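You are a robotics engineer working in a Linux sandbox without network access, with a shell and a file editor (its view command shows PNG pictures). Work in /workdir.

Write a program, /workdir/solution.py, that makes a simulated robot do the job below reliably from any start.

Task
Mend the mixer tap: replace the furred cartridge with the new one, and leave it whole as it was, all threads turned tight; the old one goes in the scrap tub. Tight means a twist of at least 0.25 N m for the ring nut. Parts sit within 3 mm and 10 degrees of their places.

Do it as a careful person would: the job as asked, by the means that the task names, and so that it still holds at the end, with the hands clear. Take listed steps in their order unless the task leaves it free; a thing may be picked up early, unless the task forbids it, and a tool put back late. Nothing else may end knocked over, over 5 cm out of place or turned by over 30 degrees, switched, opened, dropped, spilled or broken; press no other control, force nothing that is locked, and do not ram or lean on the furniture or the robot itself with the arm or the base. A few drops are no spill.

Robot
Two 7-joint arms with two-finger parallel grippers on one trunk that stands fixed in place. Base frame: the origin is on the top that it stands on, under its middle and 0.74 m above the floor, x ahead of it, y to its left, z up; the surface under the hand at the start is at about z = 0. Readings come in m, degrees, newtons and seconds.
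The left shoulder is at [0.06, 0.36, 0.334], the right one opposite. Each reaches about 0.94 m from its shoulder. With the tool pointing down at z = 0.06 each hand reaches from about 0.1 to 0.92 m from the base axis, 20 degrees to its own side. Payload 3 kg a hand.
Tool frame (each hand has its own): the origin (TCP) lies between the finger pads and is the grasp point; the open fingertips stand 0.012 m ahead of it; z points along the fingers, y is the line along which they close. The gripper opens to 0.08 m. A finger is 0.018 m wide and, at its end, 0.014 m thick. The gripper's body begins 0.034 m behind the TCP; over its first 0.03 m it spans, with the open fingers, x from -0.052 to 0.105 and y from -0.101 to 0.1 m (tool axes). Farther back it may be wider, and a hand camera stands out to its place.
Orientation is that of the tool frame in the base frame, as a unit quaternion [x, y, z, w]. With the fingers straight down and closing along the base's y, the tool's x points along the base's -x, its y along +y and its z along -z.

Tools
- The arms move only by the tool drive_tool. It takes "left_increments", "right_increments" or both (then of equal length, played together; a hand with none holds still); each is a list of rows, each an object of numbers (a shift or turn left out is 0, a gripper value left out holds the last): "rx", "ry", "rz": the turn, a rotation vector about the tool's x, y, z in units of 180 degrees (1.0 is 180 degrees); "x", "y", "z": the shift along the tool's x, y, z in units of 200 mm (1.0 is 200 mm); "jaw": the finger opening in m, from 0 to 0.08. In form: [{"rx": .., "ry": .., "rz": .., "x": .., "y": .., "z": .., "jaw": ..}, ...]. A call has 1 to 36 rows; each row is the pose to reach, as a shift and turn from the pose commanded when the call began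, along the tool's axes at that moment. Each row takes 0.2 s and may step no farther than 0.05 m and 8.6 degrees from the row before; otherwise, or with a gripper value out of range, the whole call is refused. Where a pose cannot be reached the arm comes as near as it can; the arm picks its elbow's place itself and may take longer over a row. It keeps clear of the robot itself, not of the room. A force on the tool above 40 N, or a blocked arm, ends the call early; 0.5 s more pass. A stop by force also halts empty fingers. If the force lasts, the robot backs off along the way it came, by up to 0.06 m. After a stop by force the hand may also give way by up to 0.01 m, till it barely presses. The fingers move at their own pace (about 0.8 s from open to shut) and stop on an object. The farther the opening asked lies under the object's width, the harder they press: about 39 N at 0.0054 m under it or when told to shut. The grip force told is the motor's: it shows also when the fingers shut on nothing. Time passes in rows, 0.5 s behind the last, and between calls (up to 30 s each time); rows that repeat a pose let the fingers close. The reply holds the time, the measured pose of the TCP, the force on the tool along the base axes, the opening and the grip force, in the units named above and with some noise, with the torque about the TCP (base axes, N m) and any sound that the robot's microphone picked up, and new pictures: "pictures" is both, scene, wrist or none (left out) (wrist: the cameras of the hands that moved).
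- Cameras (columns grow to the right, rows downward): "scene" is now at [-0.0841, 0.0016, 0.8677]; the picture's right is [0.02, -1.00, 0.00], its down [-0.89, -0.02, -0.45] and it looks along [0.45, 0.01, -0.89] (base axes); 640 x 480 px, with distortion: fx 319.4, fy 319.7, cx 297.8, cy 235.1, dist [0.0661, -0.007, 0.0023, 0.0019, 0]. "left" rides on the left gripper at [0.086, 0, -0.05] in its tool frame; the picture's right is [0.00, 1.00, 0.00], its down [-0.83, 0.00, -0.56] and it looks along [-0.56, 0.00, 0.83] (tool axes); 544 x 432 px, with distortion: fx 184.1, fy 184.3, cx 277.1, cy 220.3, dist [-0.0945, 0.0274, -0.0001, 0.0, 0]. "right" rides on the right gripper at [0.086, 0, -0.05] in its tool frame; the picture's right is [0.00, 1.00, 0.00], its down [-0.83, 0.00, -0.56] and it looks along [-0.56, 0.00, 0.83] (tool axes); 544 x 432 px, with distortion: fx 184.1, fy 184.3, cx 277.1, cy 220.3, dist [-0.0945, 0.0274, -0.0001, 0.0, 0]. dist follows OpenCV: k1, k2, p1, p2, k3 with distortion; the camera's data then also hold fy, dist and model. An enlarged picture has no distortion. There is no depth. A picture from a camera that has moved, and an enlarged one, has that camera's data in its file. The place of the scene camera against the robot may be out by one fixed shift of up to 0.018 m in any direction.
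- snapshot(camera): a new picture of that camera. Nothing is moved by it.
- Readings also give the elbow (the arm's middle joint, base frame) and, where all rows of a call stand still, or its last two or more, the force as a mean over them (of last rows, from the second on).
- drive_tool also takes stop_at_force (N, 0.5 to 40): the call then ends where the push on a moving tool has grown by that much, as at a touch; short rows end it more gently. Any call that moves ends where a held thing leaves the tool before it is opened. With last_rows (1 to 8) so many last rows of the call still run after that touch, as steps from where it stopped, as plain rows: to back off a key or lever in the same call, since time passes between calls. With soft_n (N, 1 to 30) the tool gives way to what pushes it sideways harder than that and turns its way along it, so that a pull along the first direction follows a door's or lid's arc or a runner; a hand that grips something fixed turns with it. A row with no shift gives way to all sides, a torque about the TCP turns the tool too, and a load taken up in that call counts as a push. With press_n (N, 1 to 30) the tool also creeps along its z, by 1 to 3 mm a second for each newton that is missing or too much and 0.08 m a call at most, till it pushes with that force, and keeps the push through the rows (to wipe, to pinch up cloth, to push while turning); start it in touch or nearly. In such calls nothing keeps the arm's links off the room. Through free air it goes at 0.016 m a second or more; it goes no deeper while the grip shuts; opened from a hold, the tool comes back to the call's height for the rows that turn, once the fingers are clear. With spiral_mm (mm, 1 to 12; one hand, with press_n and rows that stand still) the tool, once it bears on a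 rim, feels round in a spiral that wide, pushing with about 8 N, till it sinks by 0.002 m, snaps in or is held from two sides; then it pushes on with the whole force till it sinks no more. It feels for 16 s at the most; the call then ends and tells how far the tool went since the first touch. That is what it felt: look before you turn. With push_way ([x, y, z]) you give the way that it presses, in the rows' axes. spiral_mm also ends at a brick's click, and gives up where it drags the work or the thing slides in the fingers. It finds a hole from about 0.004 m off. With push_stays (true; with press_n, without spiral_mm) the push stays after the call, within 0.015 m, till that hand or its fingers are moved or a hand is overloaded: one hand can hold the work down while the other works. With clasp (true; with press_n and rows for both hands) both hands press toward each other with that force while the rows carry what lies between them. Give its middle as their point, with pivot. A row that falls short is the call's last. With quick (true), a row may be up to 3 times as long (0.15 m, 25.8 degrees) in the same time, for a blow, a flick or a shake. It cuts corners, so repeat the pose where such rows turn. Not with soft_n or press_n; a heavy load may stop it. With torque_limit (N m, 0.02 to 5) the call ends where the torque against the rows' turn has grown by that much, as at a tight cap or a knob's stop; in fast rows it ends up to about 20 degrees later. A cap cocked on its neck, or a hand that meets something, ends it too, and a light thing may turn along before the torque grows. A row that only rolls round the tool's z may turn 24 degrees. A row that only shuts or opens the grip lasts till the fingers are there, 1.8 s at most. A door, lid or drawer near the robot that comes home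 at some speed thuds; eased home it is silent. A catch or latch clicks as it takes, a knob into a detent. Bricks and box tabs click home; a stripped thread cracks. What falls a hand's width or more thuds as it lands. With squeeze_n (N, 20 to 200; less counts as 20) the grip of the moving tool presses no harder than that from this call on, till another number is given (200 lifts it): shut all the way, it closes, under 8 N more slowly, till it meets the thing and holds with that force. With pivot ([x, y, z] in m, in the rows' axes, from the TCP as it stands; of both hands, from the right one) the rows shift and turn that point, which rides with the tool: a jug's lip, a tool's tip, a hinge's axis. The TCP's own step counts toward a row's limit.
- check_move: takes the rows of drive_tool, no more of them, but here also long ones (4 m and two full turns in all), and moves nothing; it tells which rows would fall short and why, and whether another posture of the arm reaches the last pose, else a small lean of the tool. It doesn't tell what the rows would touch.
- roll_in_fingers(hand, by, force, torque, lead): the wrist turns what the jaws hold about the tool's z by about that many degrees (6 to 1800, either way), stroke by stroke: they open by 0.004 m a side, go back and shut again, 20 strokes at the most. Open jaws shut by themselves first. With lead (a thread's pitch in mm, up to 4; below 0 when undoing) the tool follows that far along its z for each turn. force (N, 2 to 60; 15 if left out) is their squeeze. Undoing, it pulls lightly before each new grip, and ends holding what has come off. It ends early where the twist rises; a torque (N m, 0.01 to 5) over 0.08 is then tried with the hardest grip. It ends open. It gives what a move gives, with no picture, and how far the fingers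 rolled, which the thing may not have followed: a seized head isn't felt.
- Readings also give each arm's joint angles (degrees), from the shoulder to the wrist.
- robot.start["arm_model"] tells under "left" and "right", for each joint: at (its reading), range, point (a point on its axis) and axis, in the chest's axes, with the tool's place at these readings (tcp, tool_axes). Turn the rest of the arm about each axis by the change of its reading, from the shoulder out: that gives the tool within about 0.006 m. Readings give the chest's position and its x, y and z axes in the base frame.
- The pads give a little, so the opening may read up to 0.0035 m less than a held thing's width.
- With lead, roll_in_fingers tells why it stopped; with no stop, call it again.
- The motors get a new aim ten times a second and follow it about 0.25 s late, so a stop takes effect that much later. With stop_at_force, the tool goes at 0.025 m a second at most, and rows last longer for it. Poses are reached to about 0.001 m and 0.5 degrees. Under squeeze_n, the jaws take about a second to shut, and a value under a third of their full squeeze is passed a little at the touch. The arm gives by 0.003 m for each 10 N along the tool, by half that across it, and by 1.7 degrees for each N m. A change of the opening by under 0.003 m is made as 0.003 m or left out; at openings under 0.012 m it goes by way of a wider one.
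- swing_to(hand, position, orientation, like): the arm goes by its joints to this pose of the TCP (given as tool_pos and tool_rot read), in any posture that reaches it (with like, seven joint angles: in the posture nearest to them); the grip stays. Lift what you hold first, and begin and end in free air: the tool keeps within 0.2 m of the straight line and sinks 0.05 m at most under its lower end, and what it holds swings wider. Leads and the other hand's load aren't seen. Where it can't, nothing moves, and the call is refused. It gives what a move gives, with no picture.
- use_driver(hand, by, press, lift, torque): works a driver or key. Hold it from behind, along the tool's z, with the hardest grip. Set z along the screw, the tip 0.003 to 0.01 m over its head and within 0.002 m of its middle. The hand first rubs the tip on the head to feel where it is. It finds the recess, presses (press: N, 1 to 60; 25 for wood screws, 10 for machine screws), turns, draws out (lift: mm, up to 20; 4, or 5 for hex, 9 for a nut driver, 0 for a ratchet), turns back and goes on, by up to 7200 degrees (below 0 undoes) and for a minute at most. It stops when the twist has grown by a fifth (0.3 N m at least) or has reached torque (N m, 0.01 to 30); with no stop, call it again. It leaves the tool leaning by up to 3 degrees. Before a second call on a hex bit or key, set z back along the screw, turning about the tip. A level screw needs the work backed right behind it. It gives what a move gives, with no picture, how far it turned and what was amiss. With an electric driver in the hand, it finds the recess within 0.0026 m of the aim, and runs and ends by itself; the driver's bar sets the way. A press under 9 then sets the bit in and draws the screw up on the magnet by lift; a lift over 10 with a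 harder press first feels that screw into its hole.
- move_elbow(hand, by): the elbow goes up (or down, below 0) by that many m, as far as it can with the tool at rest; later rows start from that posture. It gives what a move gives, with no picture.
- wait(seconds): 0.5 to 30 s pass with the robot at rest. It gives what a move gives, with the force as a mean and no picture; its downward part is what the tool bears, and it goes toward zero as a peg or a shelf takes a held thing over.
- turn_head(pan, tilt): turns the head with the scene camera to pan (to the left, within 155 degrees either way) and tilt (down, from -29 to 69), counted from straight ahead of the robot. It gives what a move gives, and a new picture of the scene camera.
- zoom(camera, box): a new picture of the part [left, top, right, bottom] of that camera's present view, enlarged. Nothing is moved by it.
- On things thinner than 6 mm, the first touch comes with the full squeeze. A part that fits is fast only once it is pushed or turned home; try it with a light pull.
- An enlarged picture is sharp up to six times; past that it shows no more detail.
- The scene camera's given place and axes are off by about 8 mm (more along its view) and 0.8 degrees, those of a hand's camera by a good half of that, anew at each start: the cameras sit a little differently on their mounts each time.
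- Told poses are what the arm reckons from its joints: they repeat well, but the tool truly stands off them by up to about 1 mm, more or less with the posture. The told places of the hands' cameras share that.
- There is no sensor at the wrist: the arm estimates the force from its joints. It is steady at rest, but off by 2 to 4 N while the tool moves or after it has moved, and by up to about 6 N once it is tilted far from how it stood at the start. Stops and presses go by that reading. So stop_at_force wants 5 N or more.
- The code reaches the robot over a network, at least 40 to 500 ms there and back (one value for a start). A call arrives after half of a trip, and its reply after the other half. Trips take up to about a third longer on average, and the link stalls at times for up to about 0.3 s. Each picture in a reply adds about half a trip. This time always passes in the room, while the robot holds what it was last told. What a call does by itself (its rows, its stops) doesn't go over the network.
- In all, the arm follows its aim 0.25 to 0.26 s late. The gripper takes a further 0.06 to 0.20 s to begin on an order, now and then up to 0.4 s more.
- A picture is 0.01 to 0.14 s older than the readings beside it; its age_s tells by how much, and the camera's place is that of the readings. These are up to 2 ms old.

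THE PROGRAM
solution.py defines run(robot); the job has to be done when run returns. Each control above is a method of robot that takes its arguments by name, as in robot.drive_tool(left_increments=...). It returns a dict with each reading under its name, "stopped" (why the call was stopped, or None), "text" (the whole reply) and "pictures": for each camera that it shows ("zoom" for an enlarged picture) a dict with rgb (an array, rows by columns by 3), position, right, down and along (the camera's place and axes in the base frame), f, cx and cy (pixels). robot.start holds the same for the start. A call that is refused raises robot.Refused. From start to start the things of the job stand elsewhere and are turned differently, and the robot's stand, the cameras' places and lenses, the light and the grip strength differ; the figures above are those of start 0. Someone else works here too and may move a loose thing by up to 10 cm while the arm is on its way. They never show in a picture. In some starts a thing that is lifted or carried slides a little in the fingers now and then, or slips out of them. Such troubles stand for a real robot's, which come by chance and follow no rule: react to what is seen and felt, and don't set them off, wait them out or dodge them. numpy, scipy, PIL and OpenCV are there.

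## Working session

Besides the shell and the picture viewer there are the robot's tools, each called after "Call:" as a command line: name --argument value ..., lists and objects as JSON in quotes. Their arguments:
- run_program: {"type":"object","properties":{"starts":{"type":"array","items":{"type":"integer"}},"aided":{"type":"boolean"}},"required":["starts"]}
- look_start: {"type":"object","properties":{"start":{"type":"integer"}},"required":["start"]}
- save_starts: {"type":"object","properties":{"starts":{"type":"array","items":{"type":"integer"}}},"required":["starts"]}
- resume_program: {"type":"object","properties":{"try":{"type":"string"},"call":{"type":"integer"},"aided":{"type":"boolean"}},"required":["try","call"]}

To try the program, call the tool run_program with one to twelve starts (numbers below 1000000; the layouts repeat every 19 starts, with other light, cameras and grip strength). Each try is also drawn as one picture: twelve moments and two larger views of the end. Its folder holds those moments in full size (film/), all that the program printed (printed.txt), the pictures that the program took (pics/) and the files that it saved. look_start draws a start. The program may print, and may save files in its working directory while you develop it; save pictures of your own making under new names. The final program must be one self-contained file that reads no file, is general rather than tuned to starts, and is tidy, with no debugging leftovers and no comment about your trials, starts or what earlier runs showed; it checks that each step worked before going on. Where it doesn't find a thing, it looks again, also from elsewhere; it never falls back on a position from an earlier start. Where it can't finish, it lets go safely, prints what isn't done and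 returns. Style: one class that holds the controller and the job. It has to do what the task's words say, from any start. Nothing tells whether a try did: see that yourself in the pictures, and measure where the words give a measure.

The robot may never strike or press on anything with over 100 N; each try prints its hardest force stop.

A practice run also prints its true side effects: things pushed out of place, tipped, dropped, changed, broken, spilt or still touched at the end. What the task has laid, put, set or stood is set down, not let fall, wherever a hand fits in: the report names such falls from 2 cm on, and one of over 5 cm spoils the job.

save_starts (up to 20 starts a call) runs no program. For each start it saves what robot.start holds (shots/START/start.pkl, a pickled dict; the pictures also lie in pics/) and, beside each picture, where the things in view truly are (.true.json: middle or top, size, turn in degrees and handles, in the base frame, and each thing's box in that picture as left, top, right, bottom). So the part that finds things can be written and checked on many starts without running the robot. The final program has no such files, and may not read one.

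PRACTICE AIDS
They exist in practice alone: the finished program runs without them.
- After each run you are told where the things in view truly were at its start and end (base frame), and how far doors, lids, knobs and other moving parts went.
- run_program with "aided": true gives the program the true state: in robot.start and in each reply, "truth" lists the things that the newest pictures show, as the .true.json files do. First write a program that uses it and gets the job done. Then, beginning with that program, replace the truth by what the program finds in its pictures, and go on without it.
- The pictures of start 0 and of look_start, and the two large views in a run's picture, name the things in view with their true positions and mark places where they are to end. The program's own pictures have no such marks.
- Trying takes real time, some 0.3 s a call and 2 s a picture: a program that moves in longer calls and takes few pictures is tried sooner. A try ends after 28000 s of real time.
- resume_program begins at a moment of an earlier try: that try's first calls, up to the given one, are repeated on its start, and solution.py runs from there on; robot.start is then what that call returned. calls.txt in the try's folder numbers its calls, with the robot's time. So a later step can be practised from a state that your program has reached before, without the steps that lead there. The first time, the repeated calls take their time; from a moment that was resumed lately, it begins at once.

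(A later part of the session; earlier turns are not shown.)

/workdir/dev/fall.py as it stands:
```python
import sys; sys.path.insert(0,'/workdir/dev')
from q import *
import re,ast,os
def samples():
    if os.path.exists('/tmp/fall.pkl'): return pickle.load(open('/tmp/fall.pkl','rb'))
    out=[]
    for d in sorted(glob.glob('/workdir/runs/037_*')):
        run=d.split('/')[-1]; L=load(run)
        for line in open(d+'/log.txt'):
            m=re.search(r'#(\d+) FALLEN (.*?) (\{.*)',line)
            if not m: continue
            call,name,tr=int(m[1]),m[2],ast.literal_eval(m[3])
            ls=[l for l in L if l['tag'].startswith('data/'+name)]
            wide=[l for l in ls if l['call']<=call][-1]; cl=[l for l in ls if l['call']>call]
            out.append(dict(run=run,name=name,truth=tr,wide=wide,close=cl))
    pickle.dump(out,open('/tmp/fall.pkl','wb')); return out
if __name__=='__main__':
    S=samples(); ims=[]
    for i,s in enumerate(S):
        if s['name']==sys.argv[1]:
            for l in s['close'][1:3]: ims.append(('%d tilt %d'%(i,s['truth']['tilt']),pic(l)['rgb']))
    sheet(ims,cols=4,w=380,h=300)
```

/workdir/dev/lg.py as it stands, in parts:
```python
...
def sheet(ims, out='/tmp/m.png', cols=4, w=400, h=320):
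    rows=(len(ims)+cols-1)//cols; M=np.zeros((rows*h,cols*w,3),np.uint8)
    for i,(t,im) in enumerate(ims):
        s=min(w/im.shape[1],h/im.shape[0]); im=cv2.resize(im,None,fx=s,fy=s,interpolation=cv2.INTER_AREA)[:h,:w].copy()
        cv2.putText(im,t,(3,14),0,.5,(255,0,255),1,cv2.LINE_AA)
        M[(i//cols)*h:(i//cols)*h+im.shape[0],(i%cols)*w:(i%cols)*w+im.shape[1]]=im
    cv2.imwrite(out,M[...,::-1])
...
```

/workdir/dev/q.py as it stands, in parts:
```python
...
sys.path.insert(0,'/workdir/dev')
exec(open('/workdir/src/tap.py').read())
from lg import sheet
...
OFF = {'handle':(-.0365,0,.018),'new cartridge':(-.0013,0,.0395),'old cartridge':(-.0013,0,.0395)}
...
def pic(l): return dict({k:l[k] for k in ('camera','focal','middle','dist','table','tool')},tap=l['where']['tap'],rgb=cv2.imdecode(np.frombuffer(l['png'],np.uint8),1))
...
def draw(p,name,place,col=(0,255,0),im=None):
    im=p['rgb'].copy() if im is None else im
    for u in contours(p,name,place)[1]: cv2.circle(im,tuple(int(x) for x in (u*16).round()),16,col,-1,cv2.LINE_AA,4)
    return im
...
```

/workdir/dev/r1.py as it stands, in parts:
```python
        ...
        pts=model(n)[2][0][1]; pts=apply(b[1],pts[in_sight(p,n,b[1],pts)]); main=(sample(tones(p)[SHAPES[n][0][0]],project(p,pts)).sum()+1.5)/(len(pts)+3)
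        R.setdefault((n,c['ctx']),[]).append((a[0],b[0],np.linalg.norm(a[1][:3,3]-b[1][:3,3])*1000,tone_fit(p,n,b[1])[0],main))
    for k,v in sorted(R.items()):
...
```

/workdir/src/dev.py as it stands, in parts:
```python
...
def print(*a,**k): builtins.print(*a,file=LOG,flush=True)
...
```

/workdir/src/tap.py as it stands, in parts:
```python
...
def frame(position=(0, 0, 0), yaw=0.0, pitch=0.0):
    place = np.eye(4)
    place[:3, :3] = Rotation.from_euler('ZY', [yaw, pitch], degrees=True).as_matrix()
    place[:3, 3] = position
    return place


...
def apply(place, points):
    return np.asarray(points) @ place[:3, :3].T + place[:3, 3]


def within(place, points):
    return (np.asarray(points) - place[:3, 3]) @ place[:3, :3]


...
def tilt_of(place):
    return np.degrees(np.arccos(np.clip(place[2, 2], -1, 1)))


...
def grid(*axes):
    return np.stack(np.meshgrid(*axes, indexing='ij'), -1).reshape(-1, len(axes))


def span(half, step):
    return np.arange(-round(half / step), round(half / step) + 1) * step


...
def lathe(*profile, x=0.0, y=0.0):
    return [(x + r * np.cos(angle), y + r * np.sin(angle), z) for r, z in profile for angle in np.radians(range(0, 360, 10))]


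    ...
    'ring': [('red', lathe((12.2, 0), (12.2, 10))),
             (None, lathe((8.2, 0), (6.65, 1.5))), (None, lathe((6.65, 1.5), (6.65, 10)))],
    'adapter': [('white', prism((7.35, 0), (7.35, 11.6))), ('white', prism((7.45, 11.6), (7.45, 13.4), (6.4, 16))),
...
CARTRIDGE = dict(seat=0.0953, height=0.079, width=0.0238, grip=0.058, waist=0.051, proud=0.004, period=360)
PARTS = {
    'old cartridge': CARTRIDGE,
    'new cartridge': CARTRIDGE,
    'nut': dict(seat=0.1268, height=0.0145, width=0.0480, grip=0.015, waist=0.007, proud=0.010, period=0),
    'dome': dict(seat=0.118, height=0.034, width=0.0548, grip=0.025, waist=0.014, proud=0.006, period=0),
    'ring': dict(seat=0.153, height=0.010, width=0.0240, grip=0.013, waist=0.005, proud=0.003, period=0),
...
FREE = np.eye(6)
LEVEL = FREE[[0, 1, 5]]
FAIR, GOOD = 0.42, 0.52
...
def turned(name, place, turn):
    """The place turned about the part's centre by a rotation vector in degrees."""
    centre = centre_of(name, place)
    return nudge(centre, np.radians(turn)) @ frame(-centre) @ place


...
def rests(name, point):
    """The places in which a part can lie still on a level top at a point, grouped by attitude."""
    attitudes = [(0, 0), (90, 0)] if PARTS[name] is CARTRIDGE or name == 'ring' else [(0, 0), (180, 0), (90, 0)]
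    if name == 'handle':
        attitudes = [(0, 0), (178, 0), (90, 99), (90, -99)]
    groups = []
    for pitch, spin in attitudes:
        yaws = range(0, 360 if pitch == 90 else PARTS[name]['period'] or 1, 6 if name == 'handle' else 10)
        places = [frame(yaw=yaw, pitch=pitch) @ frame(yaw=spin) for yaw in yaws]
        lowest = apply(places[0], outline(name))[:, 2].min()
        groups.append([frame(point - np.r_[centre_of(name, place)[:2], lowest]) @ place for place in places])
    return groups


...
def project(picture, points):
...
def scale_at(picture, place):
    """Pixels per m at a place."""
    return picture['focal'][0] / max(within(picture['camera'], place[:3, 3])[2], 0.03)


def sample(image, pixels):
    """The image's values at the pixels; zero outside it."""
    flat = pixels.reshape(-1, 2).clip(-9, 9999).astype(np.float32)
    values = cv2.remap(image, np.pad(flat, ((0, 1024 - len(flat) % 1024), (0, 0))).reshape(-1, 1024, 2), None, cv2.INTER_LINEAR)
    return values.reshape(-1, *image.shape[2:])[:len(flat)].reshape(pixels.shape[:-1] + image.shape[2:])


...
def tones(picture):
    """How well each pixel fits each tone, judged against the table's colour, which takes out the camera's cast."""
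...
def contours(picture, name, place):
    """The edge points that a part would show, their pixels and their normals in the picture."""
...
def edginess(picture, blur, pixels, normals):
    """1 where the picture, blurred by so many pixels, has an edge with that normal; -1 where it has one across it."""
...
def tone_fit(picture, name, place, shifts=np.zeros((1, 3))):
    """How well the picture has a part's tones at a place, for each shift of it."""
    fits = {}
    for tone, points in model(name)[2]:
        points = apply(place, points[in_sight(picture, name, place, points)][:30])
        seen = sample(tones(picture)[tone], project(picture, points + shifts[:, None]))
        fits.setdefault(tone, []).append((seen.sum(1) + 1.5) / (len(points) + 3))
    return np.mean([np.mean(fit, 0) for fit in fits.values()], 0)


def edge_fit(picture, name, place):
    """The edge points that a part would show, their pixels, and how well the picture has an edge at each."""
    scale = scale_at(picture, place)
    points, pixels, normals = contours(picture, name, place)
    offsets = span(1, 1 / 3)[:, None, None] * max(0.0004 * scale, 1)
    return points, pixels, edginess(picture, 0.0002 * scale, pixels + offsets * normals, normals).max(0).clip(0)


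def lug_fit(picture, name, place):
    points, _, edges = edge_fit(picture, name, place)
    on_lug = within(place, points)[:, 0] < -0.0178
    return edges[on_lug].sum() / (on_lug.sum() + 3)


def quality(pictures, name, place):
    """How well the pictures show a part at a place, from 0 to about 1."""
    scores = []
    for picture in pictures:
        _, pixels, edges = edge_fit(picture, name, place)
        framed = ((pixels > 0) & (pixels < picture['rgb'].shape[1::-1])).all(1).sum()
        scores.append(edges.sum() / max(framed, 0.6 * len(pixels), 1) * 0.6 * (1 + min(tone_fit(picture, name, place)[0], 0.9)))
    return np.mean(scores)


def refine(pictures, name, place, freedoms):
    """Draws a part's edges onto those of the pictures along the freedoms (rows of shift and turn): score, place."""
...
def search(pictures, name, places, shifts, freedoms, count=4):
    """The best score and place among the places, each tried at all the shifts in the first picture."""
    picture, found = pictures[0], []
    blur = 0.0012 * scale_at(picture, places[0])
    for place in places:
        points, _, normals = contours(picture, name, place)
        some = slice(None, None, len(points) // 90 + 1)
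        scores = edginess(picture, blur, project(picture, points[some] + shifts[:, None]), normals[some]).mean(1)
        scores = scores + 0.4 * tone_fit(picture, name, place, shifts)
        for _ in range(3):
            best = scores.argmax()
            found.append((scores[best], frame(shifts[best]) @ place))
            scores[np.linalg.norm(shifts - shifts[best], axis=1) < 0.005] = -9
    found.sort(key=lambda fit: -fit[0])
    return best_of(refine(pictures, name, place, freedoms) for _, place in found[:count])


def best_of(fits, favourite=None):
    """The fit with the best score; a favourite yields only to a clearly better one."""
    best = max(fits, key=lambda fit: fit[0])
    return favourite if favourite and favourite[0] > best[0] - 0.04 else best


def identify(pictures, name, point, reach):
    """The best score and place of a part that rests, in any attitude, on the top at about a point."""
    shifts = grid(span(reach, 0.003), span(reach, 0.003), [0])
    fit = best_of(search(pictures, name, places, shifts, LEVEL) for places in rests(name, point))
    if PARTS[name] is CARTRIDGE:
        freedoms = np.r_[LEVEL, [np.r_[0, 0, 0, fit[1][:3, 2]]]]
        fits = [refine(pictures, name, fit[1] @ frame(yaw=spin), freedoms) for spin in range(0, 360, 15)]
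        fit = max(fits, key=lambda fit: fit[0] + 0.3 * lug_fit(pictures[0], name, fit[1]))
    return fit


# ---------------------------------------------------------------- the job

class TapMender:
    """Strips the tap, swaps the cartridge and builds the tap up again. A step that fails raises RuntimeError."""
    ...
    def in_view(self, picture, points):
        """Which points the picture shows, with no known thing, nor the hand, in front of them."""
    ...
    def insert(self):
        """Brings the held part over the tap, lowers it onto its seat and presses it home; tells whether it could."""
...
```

```bash
cd /workdir && python - <<'EOF'
s=open('src/tap.py').read()
def rep(a,b,n=1):
    global s
    assert s.count(a)>=1,a
    assert n==0 or s.count(a)==n,(a,s.count(a))
    s=s.replace(a,b)
rep('''    attitudes = [(0, 0), (90, 0)] if PARTS[name] is CARTRIDGE or name == 'ring' else [(0, 0), (180, 0), (90, 0)]
    if name == 'handle':
        attitudes = [(0, 0), (178, 0), (90, 99), (90, -99)]
''','''    attitudes = [(0, 0), (90, 0)] if PARTS[name] is CARTRIDGE else [(0, 0), (180, 0), (90, 0)]
    if name == 'handle':
        attitudes = [(0, 0), (-21.5, 0), (178, 0), (90, 99), (90, -99)]
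''')
rep('''    """The best score and place among the places, each tried at all the shifts in the first picture."""
    picture, found = pictures[0], []
    blur = 0.0012 * scale_at(picture, places[0])
    for place in places:
        points, _, normals = contours(picture, name, place)
        some = slice(None, None, len(points) // 90 + 1)
        scores = edginess(picture, blur, project(picture, points[some] + shifts[:, None]), normals[some]).mean(1)
        scores = scores + 0.4 * tone_fit(picture, name, place, shifts)
''','''    """The best score and place among the places, each tried at all the shifts."""
    found = []
    for place in places:
        scores = 0
        for picture in pictures:
            points, _, normals = contours(picture, name, place)
            some = slice(None, None, len(points) // 90 + 1)
            pixels = project(picture, points[some] + shifts[:, None])
            scores += edginess(picture, 0.0012 * scale_at(picture, places[0]), pixels, normals[some]).mean(1)
            scores += 0.4 * tone_fit(picture, name, place, shifts)
''')
open('src/tap.py','w').write(s)
EOF
cat > dev/f1.py <<'EOF'
import sys,time; sys.path.insert(0,'/workdir/dev')
from fall import *
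S=samples()
def support(l,c):
    w=l['where']
    if (abs(within(w['tap'],c)[:2])<(.05,.065)).all(): return .035
    if (abs(within(w['tub'],c)[:2])<.058).all(): return .004
    return 0.
def cen(name,P): return apply(P,OFF.get(name,(0,0,PARTS[name]['height']/2)))
def views(s):
    ls=s['close'][1:]; name=s['name']
    same=[l for l in ls[1:] if name in l['truth'] and np.allclose(l['truth'][name]['centre'],s['truth']['centre'],atol=.0015)]
    def free(l):
        m=TapMender.__new__(TapMender); m.where={k:v for k,v in l['where'].items() if k!=name}; m.held=None
        return m.in_view(pic(l)|dict(rgb=np.zeros((9999,9999,0))),np.array([s['truth']['centre']]))[0]
    same.sort(key=lambda l:not free(l))
    return [pic(l) for l in [ls[0]]+(same[:1] or s['close'][:1])]
if __name__=='__main__':
  for i,s in enumerate(S):
    name=s['name']
    if len(sys.argv)>1 and name not in sys.argv[1]: continue
    c=np.array(s['truth']['centre'])
    point=np.r_[c[:2],support(s['close'][0],c)]
    pictures=views(s)
    shifts=grid(span(.018 if name!='handle' else .045,.003),span(.018 if name!='handle' else .045,.003),[0]); t=time.time()
    fits=[search(pictures,name,places,shifts,LEVEL) for places in rests(name,point)]
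    N=[np.mean([len(contours(p,name,P)[0]) for p in pictures]) for q,P in fits]
    E=[(q-.3)*n for (q,P),n in zip(fits,N)]
    b=fits[int(np.argmax(E))]
    print(i,name,'true',s['truth']['tilt'],'|',' '.join('%d:%.2f/%d/%d'%(tilt_of(P),q,n,e) for (q,P),n,e in zip(fits,N,E)),'| err',((cen(name,b[1])-c)*1000).round(0),'OK' if abs(tilt_of(b[1])-s['truth']['tilt'])<8 and np.linalg.norm(cen(name,b[1])-c)<.004 and b[0]>GOOD else 'BAD','%.1fs'%(time.time()-t))
EOF
python dev/f1.py | sort -k2,2 -s
```

```text
1 adapter true 90 | 0:0.43/111/14 179:0.39/113/9 90:0.53/102/23 | err [ 0.  1. -1.] OK 0.5s
6 adapter true 90 | 0:0.33/112/3 179:0.37/113/7 90:0.60/118/35 | err [-0.  0. -1.] OK 0.6s
9 adapter true 0 | 0:0.33/105/3 179:0.22/106/-8 90:0.27/107/-3 | err [-1.  0.  0.] BAD 0.6s
16 adapter true 90 | 0:0.42/111/13 180:0.39/113/10 89:0.73/124/54 | err [ 0. -0. -1.] OK 0.6s
21 adapter true 90 | 0:0.42/97/11 179:0.46/95/15 90:0.58/98/27 | err [-0.  1. -1.] OK 0.6s
28 adapter true 180 | 0:0.49/112/21 179:0.72/112/47 90:0.50/120/24 | err [-0.  1.  0.] OK 0.6s
40 adapter true 90 | 0:0.50/112/22 179:0.45/113/17 90:0.78/120/57 | err [-0. -0. -1.] OK 0.7s
47 adapter true 90 | 0:0.37/106/6 180:0.36/119/7 89:0.38/103/8 | err [-0.  1. -1.] BAD 0.7s
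53 adapter true 90 | 0:0.17/112/-14 180:0.22/112/-8 89:0.22/107/-8 | err [ 1.  1. -1.] BAD 0.6s
3 dome true 0 | 0:0.68/321/122 180:0.27/320/-10 89:0.23/327/-23 | err [ 0. -0.  0.] OK 0.6s
11 dome true 0 | 0:0.67/325/119 180:0.31/320/1 90:0.21/240/-20 | err [-0. -1.  0.] OK 0.6s
18 dome true 0 | 0:0.66/324/117 180:0.28/320/-5 90:0.25/253/-12 | err [-0. -0.  0.] OK 0.6s
23 dome true 0 | 0:0.65/326/115 180:0.26/320/-12 90:0.24/294/-18 | err [-0. -0.  0.] OK 0.6s
35 dome true 90 | 0:0.29/323/-2 180:0.29/317/-3 90:0.75/283/128 | err [ 0. -0.  1.] OK 0.6s
42 dome true 0 | 0:0.73/326/141 180:0.25/317/-16 90:0.21/292/-27 | err [ 0. -0.  0.] OK 0.7s
49 dome true 90 | 0:0.25/330/-17 180:0.21/322/-30 90:0.57/293/78 | err [-0.  0.  1.] OK 0.7s
55 dome true 180 | 0:0.33/326/10 180:0.17/329/-41 90:0.17/250/-31 | err [-0. -1.  0.] BAD 0.6s
0 handle true 91 | 0:0.24/418/-25 21:0.23/403/-26 178:0.24/376/-21 90:0.25/416/-19 90:0.31/375/4 | err [ -3.   4. -29.] BAD 8.9s
5 handle true 178 | 0:0.27/398/-11 21:0.30/364/1 178:0.68/357/136 90:0.26/360/-13 90:0.28/362/-6 | err [ 1.  0. -0.] OK 8.7s
8 handle true 90 | 0:0.25/398/-20 21:0.28/368/-7 177:0.37/357/25 90:0.29/408/-3 89:0.62/363/117 | err [-0. -0.  0.] OK 8.9s
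15 handle true 0 | 0:0.77/402/187 21:0.38/369/29 177:0.33/350/9 90:0.30/365/-1 90:0.24/361/-22 | err [ 0. -0.  0.] OK 8.5s
20 handle true 90 | 0:0.23/400/-29 21:0.27/369/-11 178:0.38/333/26 89:0.55/368/90 90:0.31/278/1 | err [-0. -1.  0.] OK 8.3s
27 handle true 0 | 0:0.72/400/168 21:0.40/370/36 178:0.36/356/20 89:0.24/309/-19 89:0.26/369/-14 | err [ 0.  0. -0.] OK 8.7s
33 handle true 0 | 0:0.70/402/159 21:0.44/371/52 178:0.34/356/15 90:0.28/341/-7 90:0.23/338/-22 | err [1. 1. 0.] OK 7.6s
39 handle true 0 | 0:0.75/400/179 21:0.45/374/56 177:0.38/348/26 90:0.28/421/-9 89:0.29/359/-2 | err [1. 0. 0.] OK 9.5s
46 handle true 22 | 0:0.46/396/63 21:0.72/365/154 178:0.43/356/47 89:0.17/402/-51 90:0.25/371/-17 | err [1. 0. 1.] OK 9.7s
52 handle true 0 | 0:0.76/403/183 21:0.34/370/16 177:0.32/351/8 89:0.18/405/-48 90:0.31/364/2 | err [1. 0. 0.] OK 9.5s
4 new cartridge true 0 | 0:0.74/363/160 89:0.16/270/-37 | err [ 1. -0. -1.] OK 1.0s
14 new cartridge true 0 | 0:0.68/361/139 90:0.17/275/-36 | err [ 0. -1. -1.] OK 1.0s
26 new cartridge true 0 | 0:0.73/341/146 89:0.20/310/-32 | err [-0.  0. -1.] OK 0.9s
32 new cartridge true 85 | 0:0.17/354/-46 90:0.61/309/96 | err [ 0.  1. -0.] OK 0.8s
38 new cartridge true 0 | 0:0.70/341/137 90:0.28/274/-5 | err [ 2. -0. -0.] OK 0.9s
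45 new cartridge true 0 | 0:0.73/364/155 89:0.18/264/-30 | err [-0. -0. -1.] OK 1.0s
58 new cartridge true 90 | 0:0.24/400/-23 89:0.56/316/82 | err [-1. -0.  3.] OK 1.1s
12 nut true 0 | 0:0.89/192/114 180:0.52/261/56 90:0.19/247/-28 | err [-1.  1.  0.] OK 0.6s
24 nut true 90 | 0:0.17/190/-24 180:0.20/256/-25 89:0.72/174/73 | err [ 1. -0. -1.] OK 0.6s
30 nut true 180 | 0:0.76/191/88 180:0.81/260/132 90:0.21/248/-22 | err [0. 0. 0.] OK 0.6s
36 nut true 17 | 0:0.60/171/52 180:0.36/254/14 89:0.20/219/-21 | err [-2.  1. -7.] BAD 0.5s
43 nut true 180 | 0:0.74/190/84 180:0.77/260/123 90:0.22/244/-19 | err [1. 0. 0.] OK 0.7s
50 nut true 0 | 0:0.91/190/115 180:0.55/260/64 90:0.24/176/-11 | err [ 0. -0.  0.] OK 0.6s
56 nut true 0 | 0:0.89/189/111 180:0.56/262/67 90:0.26/248/-10 | err [-0.  0.  0.] OK 0.6s
13 old cartridge true 0 | 0:0.54/349/82 90:0.17/266/-34 | err [-0.  0. -0.] OK 1.0s
19 old cartridge true 46 | 0:0.21/349/-32 90:0.21/306/-27 | err [ -3.  18. -21.] BAD 0.9s
25 old cartridge true 90 | 0:0.22/373/-29 90:0.33/312/8 | err [-2.  2.  1.] BAD 0.9s
31 old cartridge true 90 | 0:0.26/394/-16 90:0.48/280/50 | err [ 0.  0. -0.] BAD 1.0s
37 old cartridge true 0 | 0:0.57/347/92 90:0.22/322/-25 | err [-1.  0. -0.] OK 0.9s
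44 old cartridge true 71 | 0:0.26/335/-14 89:0.33/291/9 | err [ -0.   1. -11.] BAD 1.1s
51 old cartridge true 0 | 0:0.57/348/92 90:0.20/304/-31 | err [ 0. -0. -1.] OK 1.0s
57 old cartridge true 90 | 0:0.26/367/-15 89:0.41/294/31 | err [ 2. -1.  1.] BAD 1.0s
2 ring true 0 | 0:0.81/99/50 180:0.60/129/39 90:0.27/92/-2 | err [ 1. -0.  0.] OK 0.4s
7 ring true 90 | 0:0.23/98/-6 180:0.22/131/-10 90:0.70/124/49 | err [-1.  0.  0.] OK 0.5s
10 ring true 90 | 0:0.28/99/-2 180:0.24/132/-8 90:0.84/89/48 | err [-0. -0.  0.] OK 0.5s
17 ring true 0 | 0:0.52/99/21 180:0.38/129/10 90:0.23/96/-6 | err [ 1. -1.  0.] BAD 0.4s
22 ring true 0 | 0:0.88/100/57 180:0.65/130/45 89:0.31/90/0 | err [-0.  1.  0.] OK 0.4s
29 ring true 180 | 0:0.83/99/52 180:0.72/129/54 90:0.33/93/2 | err [0. 0. 0.] OK 0.5s
34 ring true 0 | 0:0.73/99/42 180:0.52/130/29 89:0.29/92/0 | err [-1.  1.  0.] OK 0.5s
41 ring true 180 | 0:0.83/98/51 180:0.72/130/54 90:0.26/93/-4 | err [1. 0. 0.] OK 0.5s
48 ring true 0 | 0:0.87/99/56 180:0.66/130/47 89:0.29/93/-1 | err [-0. -0.  0.] OK 0.5s
54 ring true 90 | 0:0.26/98/-3 180:0.24/131/-7 90:0.83/92/48 | err [-0.  0.  0.] OK 0.5s
```

```bash
cd /workdir && cat > dev/f3.py <<'EOF'
import sys,time; sys.path.insert(0,'/workdir/dev')
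from f1 import *
for i,s in enumerate(S):
    if s['name']=='ring' and s['truth']['tilt']!=90:
        for k,l in enumerate(s['close'][1:3]):
            p=pic(l); c=np.array(s['truth']['centre']); P=refine([p],'ring',frame((c[0],c[1],0)),LEVEL)[1]
            out=[]
            for r in np.arange(6.5,10,.25):
                a=np.radians(np.arange(0,360,6)); pts=apply(P,np.c_[r*np.cos(a),r*np.sin(a),a*0+10]/1000); u=project(p,pts)
                al=np.roll(u,-1,0)-np.roll(u,1,0); n=al[:,::-1]*[1,-1]/np.linalg.norm(al,axis=1,keepdims=True); sc=scale_at(p,P)
                off=span(1,1/3)[:,None,None]*max(.0004*sc,1)
                out.append(edginess(p,.0002*sc,u+off*n,n).max(0).clip(0).mean())
            print(i,k,s['truth']['tilt'],np.round(out,2),int(sc))
print(np.arange(6.5,10,.25))
EOF
python dev/f3.py
```

```text
2 0 0 [0.81 0.79 0.78 0.57 0.18 0.1  0.1  0.11 0.1  0.1  0.1  0.09 0.1  0.1 ] 4001
2 1 0 [0.76 0.77 0.74 0.5  0.19 0.08 0.06 0.06 0.06 0.06 0.05 0.05 0.05 0.06] 4025
17 0 0 [0.85 0.84 0.83 0.64 0.23 0.1  0.1  0.1  0.1  0.1  0.11 0.11 0.11 0.12] 4112
17 1 0 [0.09 0.07 0.07 0.06 0.05 0.05 0.04 0.03 0.03 0.06 0.06 0.07 0.07 0.06] 4136
22 0 0 [0.85 0.85 0.79 0.54 0.24 0.13 0.14 0.14 0.15 0.15 0.15 0.17 0.19 0.17] 3964
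22 1 0 [0.8  0.79 0.77 0.49 0.17 0.1  0.09 0.09 0.08 0.08 0.07 0.07 0.07 0.06] 4399
29 0 180 [0.81 0.8  0.77 0.57 0.55 0.57 0.52 0.35 0.21 0.11 0.08 0.09 0.09 0.09] 4086
29 1 180 [0.31 0.21 0.17 0.26 0.29 0.29 0.3  0.27 0.18 0.12 0.08 0.06 0.07 0.07] 4531
34 0 0 [0.87 0.87 0.85 0.69 0.33 0.13 0.08 0.07 0.06 0.05 0.05 0.06 0.07 0.06] 4091
34 1 0 [0.83 0.82 0.75 0.49 0.29 0.22 0.2  0.17 0.17 0.18 0.19 0.19 0.19 0.19] 4100
41 0 180 [0.83 0.84 0.8  0.65 0.56 0.55 0.49 0.31 0.16 0.11 0.09 0.07 0.07 0.07] 4104
41 1 180 [0.71 0.66 0.68 0.8  0.81 0.81 0.73 0.46 0.17 0.06 0.04 0.04 0.04 0.04] 4510
48 0 0 [0.85 0.85 0.76 0.49 0.24 0.13 0.14 0.16 0.15 0.13 0.12 0.13 0.13 0.12] 4153
48 1 0 [0.79 0.79 0.68 0.36 0.17 0.12 0.13 0.12 0.13 0.14 0.12 0.12 0.11 0.11] 4176
[6.5  6.75 7.   7.25 7.5  7.75 8.   8.25 8.5  8.75 9.   9.25 9.5  9.75]
```

```bash
cd /workdir && python - <<'EOF'
s=open('src/tap.py').read()
def rep(a,b,n=1):
    global s
    assert s.count(a)>=1,a
    assert n==0 or s.count(a)==n,(a,s.count(a))
    s=s.replace(a,b)
rep("lathe((8.2, 0), (6.65, 1.5))), (None, lathe((6.65, 1.5), (6.65, 10)))","lathe((7.85, 0), (6.65, 1.2))), (None, lathe((6.65, 1.2), (6.65, 10)))")
rep('''    return points, pixels, edginess(picture, 0.0002 * scale, pixels + offsets * normals, normals).max(0).clip(0)
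''','''    edges = edginess(picture, 0.0002 * scale, pixels + offsets * normals, normals).max(0).clip(0)
    if name == 'old cartridge':  # its fur drowns its edges, but marks its outline
        one, other = (sample(tones(picture)['furred'], pixels + side * scale * normals) for side in (-0.003, 0.003))
        edges += 0.35 * abs(one - other)
    return points, pixels, edges
''')
rep('''    """How well the picture has a part's tones at a place, for each shift of it."""''','''    """How well the picture has a part's main tone and all its tones at a place, for each shift of it."""''')
rep('''    return np.mean([np.mean(fit, 0) for fit in fits.values()], 0)
''','''    means = [np.mean(fit, 0) for fit in fits.values()]
    return means[0], np.mean(means, 0)
''')
rep('''        scores.append(edges.sum() / max(framed, 0.6 * len(pixels), 1) * 0.6 * (1 + min(tone_fit(picture, name, place)[0], 0.9)))
''','''        main, overall = np.ravel(tone_fit(picture, name, place))
        scores.append(edges.sum() / max(framed, 0.6 * len(pixels), 1) * 0.6 * (1 + min(overall, 0.9)) * min(0.3 + 2 * main, 1))
''')
rep("0.4 * tone_fit(picture, name, place, shifts)","0.4 * tone_fit(picture, name, place, shifts)[1]")
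open('src/tap.py','w').write(s)
s=open('dev/f1.py').read()
s=s.replace("""        return m.in_view(pic(l)|dict(rgb=np.zeros((9999,9999,0))),np.array([s['truth']['centre']]))[0]
    same.sort(key=lambda l:not free(l))
    return [pic(l) for l in [ls[0]]+(same[:1] or s['close'][:1])]""","""        W=pic(s['wide']); W['camera']=l['camera']
        return m.in_view(W,np.array([s['truth']['centre']]))[0]
    same=[l for l in same if free(l)]
    return [pic(l) for l in [ls[0]]+(same[:1] or [l for l in s['close'][:1] if free(l)])]""")
s=s.replace("print(i,name,'true'","print(i,name,len(pictures),'main',np.round([tone_fit(p,name,b[1])[0][0] for p in pictures],2),'true'")
open('dev/f1.py','w').write(s)
s=open('dev/r1.py').read().replace("tone_fit(p,n,b[1])[0],main","tone_fit(p,n,b[1])[1][0],main"); open('dev/r1.py','w').write(s)
EOF
python dev/f1.py "adapter dome old cartridge new cartridge nut ring" | sort -k2,2 -s | cut -c1-150
```

```text
1 adapter 2 main [0.89 0.95] true 90 | 0:0.43/113/14 179:0.52/107/23 89:0.75/107/47 | err [ 0. -0. -1.] OK 0.6s
6 adapter 1 main [0.9] true 90 | 0:0.45/83/12 179:0.45/63/9 90:0.82/75/39 | err [-0. -0. -1.] OK 0.3s
9 adapter 2 main [0.69 0.93] true 0 | 0:0.61/112/35 179:0.46/112/17 89:0.48/119/21 | err [-1.  0.  0.] OK 0.6s
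16 adapter 2 main [0.93 0.81] true 90 | 0:0.42/111/13 180:0.39/113/10 89:0.73/124/54 | err [ 0. -0. -1.] OK 0.6s
21 adapter 2 main [0.95 0.78] true 90 | 0:0.42/97/11 179:0.46/95/15 90:0.58/98/27 | err [-0.  1. -1.] OK 0.6s
28 adapter 2 main [0.68 0.93] true 180 | 0:0.49/112/21 179:0.72/112/47 90:0.50/120/24 | err [-0.  1.  0.] OK 0.7s
40 adapter 2 main [0.93 0.79] true 90 | 0:0.50/112/22 179:0.45/113/17 90:0.78/120/57 | err [-0. -0. -1.] OK 0.7s
47 adapter 2 main [0.91 0.68] true 90 | 0:0.37/106/6 180:0.36/119/7 89:0.38/103/8 | err [-0.  1. -1.] BAD 0.7s
53 adapter 2 main [0.7  0.52] true 90 | 0:0.35/106/5 180:0.41/113/12 90:0.40/103/9 | err [-0.  1.  0.] BAD 0.7s
3 dome 2 main [0.7  0.64] true 0 | 0:0.68/321/122 180:0.27/320/-10 89:0.23/327/-23 | err [ 0. -0.  0.] OK 0.7s
11 dome 2 main [0.72 0.68] true 0 | 0:0.67/325/119 180:0.31/320/1 90:0.21/240/-20 | err [-0. -1.  0.] OK 0.7s
18 dome 2 main [0.62 0.63] true 0 | 0:0.65/318/112 180:0.33/328/8 90:0.27/335/-11 | err [ 0. -0.  0.] OK 0.6s
23 dome 2 main [0.66 0.63] true 0 | 0:0.65/326/115 180:0.26/320/-12 90:0.24/294/-18 | err [-0. -0.  0.] OK 0.7s
35 dome 2 main [0.93 0.95] true 90 | 0:0.29/323/-2 180:0.29/317/-3 90:0.75/283/128 | err [ 0. -0.  1.] OK 0.8s
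42 dome 2 main [0.69 0.65] true 0 | 0:0.73/326/141 180:0.25/317/-16 90:0.21/292/-27 | err [ 0. -0.  0.] OK 0.7s
49 dome 2 main [0.62 0.5 ] true 90 | 0:0.25/330/-17 180:0.21/322/-30 90:0.57/293/78 | err [-0.  0.  1.] OK 0.7s
55 dome 2 main [0.7  0.42] true 180 | 0:0.49/333/61 180:0.68/325/122 90:0.33/302/9 | err [-0.  0.  0.] OK 0.7s
4 new cartridge 2 main [0.72 0.71] true 0 | 0:0.74/363/160 89:0.16/270/-38 | err [ 1. -0. -1.] OK 1.1s
14 new cartridge 2 main [0.82 0.75] true 0 | 0:0.68/361/139 90:0.16/275/-37 | err [ 0. -1. -1.] OK 1.1s
26 new cartridge 2 main [0.8  0.59] true 0 | 0:0.73/341/146 89:0.18/310/-37 | err [-0.  0. -1.] OK 1.0s
32 new cartridge 2 main [0.82 0.74] true 85 | 0:0.14/354/-57 90:0.61/309/96 | err [ 0.  1. -0.] OK 1.1s
38 new cartridge 2 main [0.86 0.79] true 0 | 0:0.70/341/137 90:0.27/274/-7 | err [ 2. -0. -0.] OK 1.1s
45 new cartridge 2 main [0.84 0.69] true 0 | 0:0.73/364/155 89:0.18/264/-32 | err [-0. -0. -1.] OK 1.1s
58 new cartridge 2 main [0.8  0.77] true 90 | 0:0.24/400/-23 89:0.56/316/82 | err [-1. -0.  3.] OK 1.0s
12 nut 2 main [0.91 0.77] true 0 | 0:0.89/192/114 180:0.52/261/56 90:0.19/247/-28 | err [-1.  1.  0.] OK 0.7s
24 nut 2 main [0.71 0.92] true 90 | 0:0.17/190/-24 180:0.20/256/-25 89:0.72/174/73 | err [ 1. -0. -1.] OK 0.6s
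30 nut 2 main [0.87 0.71] true 180 | 0:0.76/191/88 180:0.81/260/132 90:0.21/248/-22 | err [0. 0. 0.] OK 0.6s
36 nut 1 main [0.6] true 17 | 0:0.52/151/33 180:0.39/242/21 90:0.19/259/-28 | err [-1. -0. -7.] BAD 0.3s
43 nut 2 main [0.88 0.69] true 180 | 0:0.74/190/84 180:0.77/260/123 90:0.22/244/-19 | err [1. 0. 0.] OK 0.6s
50 nut 2 main [0.95 0.79] true 0 | 0:0.91/190/115 180:0.55/260/64 90:0.24/176/-11 | err [ 0. -0.  0.] OK 0.7s
56 nut 2 main [0.95 0.78] true 0 | 0:0.89/189/111 180:0.56/262/67 90:0.26/248/-10 | err [-0.  0.  0.] OK 0.7s
13 old cartridge 2 main [0.9  0.91] true 0 | 0:0.70/349/141 90:0.26/266/-10 | err [-0.  0. -0.] OK 1.1s
19 old cartridge 1 main [0.87] true 46 | 0:0.48/306/54 90:0.36/346/20 | err [ 8.  2. -1.] BAD 0.5s
25 old cartridge 2 main [0.85 0.89] true 90 | 0:0.31/369/4 90:0.48/312/57 | err [-2.  2.  1.] BAD 1.1s
31 old cartridge 2 main [0.92 0.92] true 90 | 0:0.36/394/22 90:0.67/280/102 | err [ 0.  0. -0.] OK 1.2s
37 old cartridge 2 main [0.9  0.93] true 0 | 0:0.72/347/145 90:0.30/322/1 | err [-1.  0. -0.] OK 1.1s
44 old cartridge 1 main [0.88] true 71 | 0:0.36/444/28 89:0.52/296/64 | err [ -0.   1. -11.] BAD 0.6s
51 old cartridge 2 main [0.91 0.89] true 0 | 0:0.73/348/148 90:0.26/297/-13 | err [ 0. -0. -1.] OK 1.2s
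57 old cartridge 2 main [0.84 0.69] true 90 | 0:0.32/367/7 90:0.60/275/83 | err [ 3. -1.  1.] OK 1.0s
2 ring 2 main [0.82 0.83] true 0 | 0:0.81/99/50 180:0.62/129/41 90:0.27/92/-2 | err [ 1. -0.  0.] OK 0.5s
7 ring 2 main [0.53 0.7 ] true 90 | 0:0.19/98/-10 180:0.21/131/-12 90:0.70/124/50 | err [-1.  0.  0.] OK 0.5s
10 ring 2 main [0.79 0.78] true 90 | 0:0.28/99/-2 180:0.23/132/-9 90:0.85/89/48 | err [-0. -0.  0.] OK 0.6s
17 ring 2 main [0.87 0.61] true 0 | 0:0.82/97/50 180:0.61/130/40 89:0.25/92/-5 | err [ 1. -0.  0.] OK 0.5s
22 ring 2 main [0.88 0.84] true 0 | 0:0.88/100/57 180:0.66/130/46 89:0.30/90/0 | err [-0.  1.  0.] OK 0.5s
29 ring 2 main [0.87 0.71] true 180 | 0:0.83/99/52 180:0.76/129/59 90:0.33/93/2 | err [0. 0. 0.] OK 0.6s
34 ring 2 main [0.92 0.61] true 0 | 0:0.89/98/58 180:0.65/130/46 89:0.27/71/-2 | err [-1.  1.  0.] OK 0.5s
41 ring 2 main [0.89 0.51] true 180 | 0:0.83/98/51 180:0.77/128/59 90:0.25/94/-4 | err [1. 0. 0.] OK 0.5s
48 ring 2 main [0.93 0.75] true 0 | 0:0.88/99/57 180:0.66/129/46 89:0.28/92/-1 | err [-0. -0.  0.] OK 0.5s
54 ring 2 main [0.67 0.88] true 90 | 0:0.26/98/-3 180:0.23/128/-8 90:0.83/92/48 | err [-0.  0.  0.] OK 0.5s
```

```bash
cd /workdir && python - <<'EOF'
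s=open('src/tap.py').read()
a=s.index("def identify(pictures"); b=s.index("# ---------------------------------------------------------------- the job")
s=s[:a]+'''def with_lug(pictures, name, fit):
    """A cartridge's fit, spun about its axis to where the lug shows; any other part's fit as it is."""
    if PARTS[name] is not CARTRIDGE:
        return fit
    freedoms = np.r_[LEVEL, [np.r_[0, 0, 0, fit[1][:3, 2]]]]
    fits = [refine(pictures, name, fit[1] @ frame(yaw=spin), freedoms) for spin in range(0, 360, 15)]
    return max(fits, key=lambda fit: fit[0] + 0.3 * lug_fit(pictures[0], name, fit[1]))


def identify(pictures, name, point, reach):
    """The score and place of a part that rests on the top at about a point, in the attitude that explains most edges."""
    shifts = grid(span(reach, 0.003), span(reach, 0.003), [0])
    fits = [search(pictures, name, places, shifts, LEVEL) for places in rests(name, point)]
    return with_lug(pictures, name, max(fits, key=lambda fit: (fit[0] - 0.27) * len(contours(pictures[0], name, fit[1])[0])))


def propped(pictures, name, fit):
    """The score and place of a part that may lean on something, sought round its fit at rest."""
    shifts = grid(span(0.009, 0.003), span(0.009, 0.003), span(0.016, 0.004) + 0.012)
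    for _ in range(2):
        places = [turned(name, fit[1], turn) for turn in grid(span(45, 9), span(45, 9), [0])]
        places += [fit[1] @ frame(yaw=spin) for spin in range(0, PARTS[name]['period'], 6)]
        fit = best_of([search(pictures, name, places, shifts, FREE, 8), refine(pictures, name, fit[1], FREE)], fit)
    return with_lug(pictures, name, fit)


'''+s[b:]
open('src/tap.py','w').write(s)
EOF
cat > dev/f4.py <<'EOF'
import sys,time; sys.path.insert(0,'/workdir/dev')
from f1 import *
ims=[]
for i in map(int,sys.argv[1].split(',')):
    s=S[i]; name=s['name']; c=np.array(s['truth']['centre']); point=np.r_[c[:2],support(s['close'][0],c)]
    pictures=views(s)
    if len(pictures)<2 and i!=36: pictures=[pic(l) for l in s['close'][1:3]]
    t=time.time(); f=identify(pictures,name,point,.045 if name=='handle' else .018); g=propped(pictures,name,f)
    print(i,name,len(pictures),'true',s['truth']['tilt'],*('| q %.2f tilt %.0f err %s'%(q,tilt_of(P),((cen(name,P)-c)*1000).round(0)) for q,P in (f,g)),'%.1fs'%(time.time()-t))
    ims+=[(str(i),draw(p,name,g[1])) for p in pictures]
sheet(ims[:16],cols=4,w=380,h=300)
EOF
python dev/f4.py 0,19,25,32,36,44,58,47,53,20,49,21,9,57
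```

```text
0 handle 2 true 91 | q 0.31 tilt 90 err [ -3.   4. -29.] | q 0.31 tilt 90 err [ -3.   4. -29.] 16.9s
19 old cartridge 2 true 46 | q 0.36 tilt 90 err [ 15.  -3. -21.] | q 0.35 tilt 90 err [ 14.  -3. -21.] 9.2s
25 old cartridge 2 true 90 | q 0.73 tilt 90 err [-1.  1. -0.] | q 0.72 tilt 90 err [-1.  1. -0.] 9.4s
32 new cartridge 2 true 85 | q 0.62 tilt 90 err [ 0.  1. -0.] | q 0.77 tilt 83 err [2. 1. 1.] 9.7s
36 nut 1 true 17 | q 0.52 tilt 0 err [-1. -0. -7.] | q 0.71 tilt 15 err [-1.  1.  1.] 2.0s
44 old cartridge 2 true 71 | q 0.47 tilt 90 err [ -0.   1. -11.] | q 0.77 tilt 72 err [ 0. -0. -1.] 9.8s
58 new cartridge 2 true 90 | q 0.68 tilt 90 err [ 0. -1.  1.] | q 0.72 tilt 89 err [-2.  0.  1.] 9.3s
47 adapter 2 true 90 | q 0.38 tilt 90 err [-0.  1. -1.] | q 0.44 tilt 93 err [-1.  1. -3.] 4.0s
53 adapter 2 true 90 | q 0.40 tilt 90 err [ 1. -0. -1.] | q 0.46 tilt 95 err [-0.  0.  1.] 3.7s
20 handle 2 true 90 | q 0.55 tilt 90 err [-0. -1.  0.] | q 0.55 tilt 90 err [-0. -1.  0.] 17.9s
49 dome 2 true 90 | q 0.57 tilt 90 err [-0.  0.  1.] | q 0.62 tilt 90 err [-0.  0.  0.] 4.0s
21 adapter 2 true 90 | q 0.58 tilt 90 err [-0.  1. -1.] | q 0.58 tilt 90 err [-0.  1. -1.] 3.9s
9 adapter 2 true 0 | q 0.61 tilt 0 err [-1.  0.  0.] | q 0.61 tilt 0 err [-1.  0.  0.] 3.8s
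57 old cartridge 2 true 90 | q 0.99 tilt 90 err [ 1. -1. -0.] | q 0.99 tilt 90 err [ 1. -1. -0.] 9.4s
```

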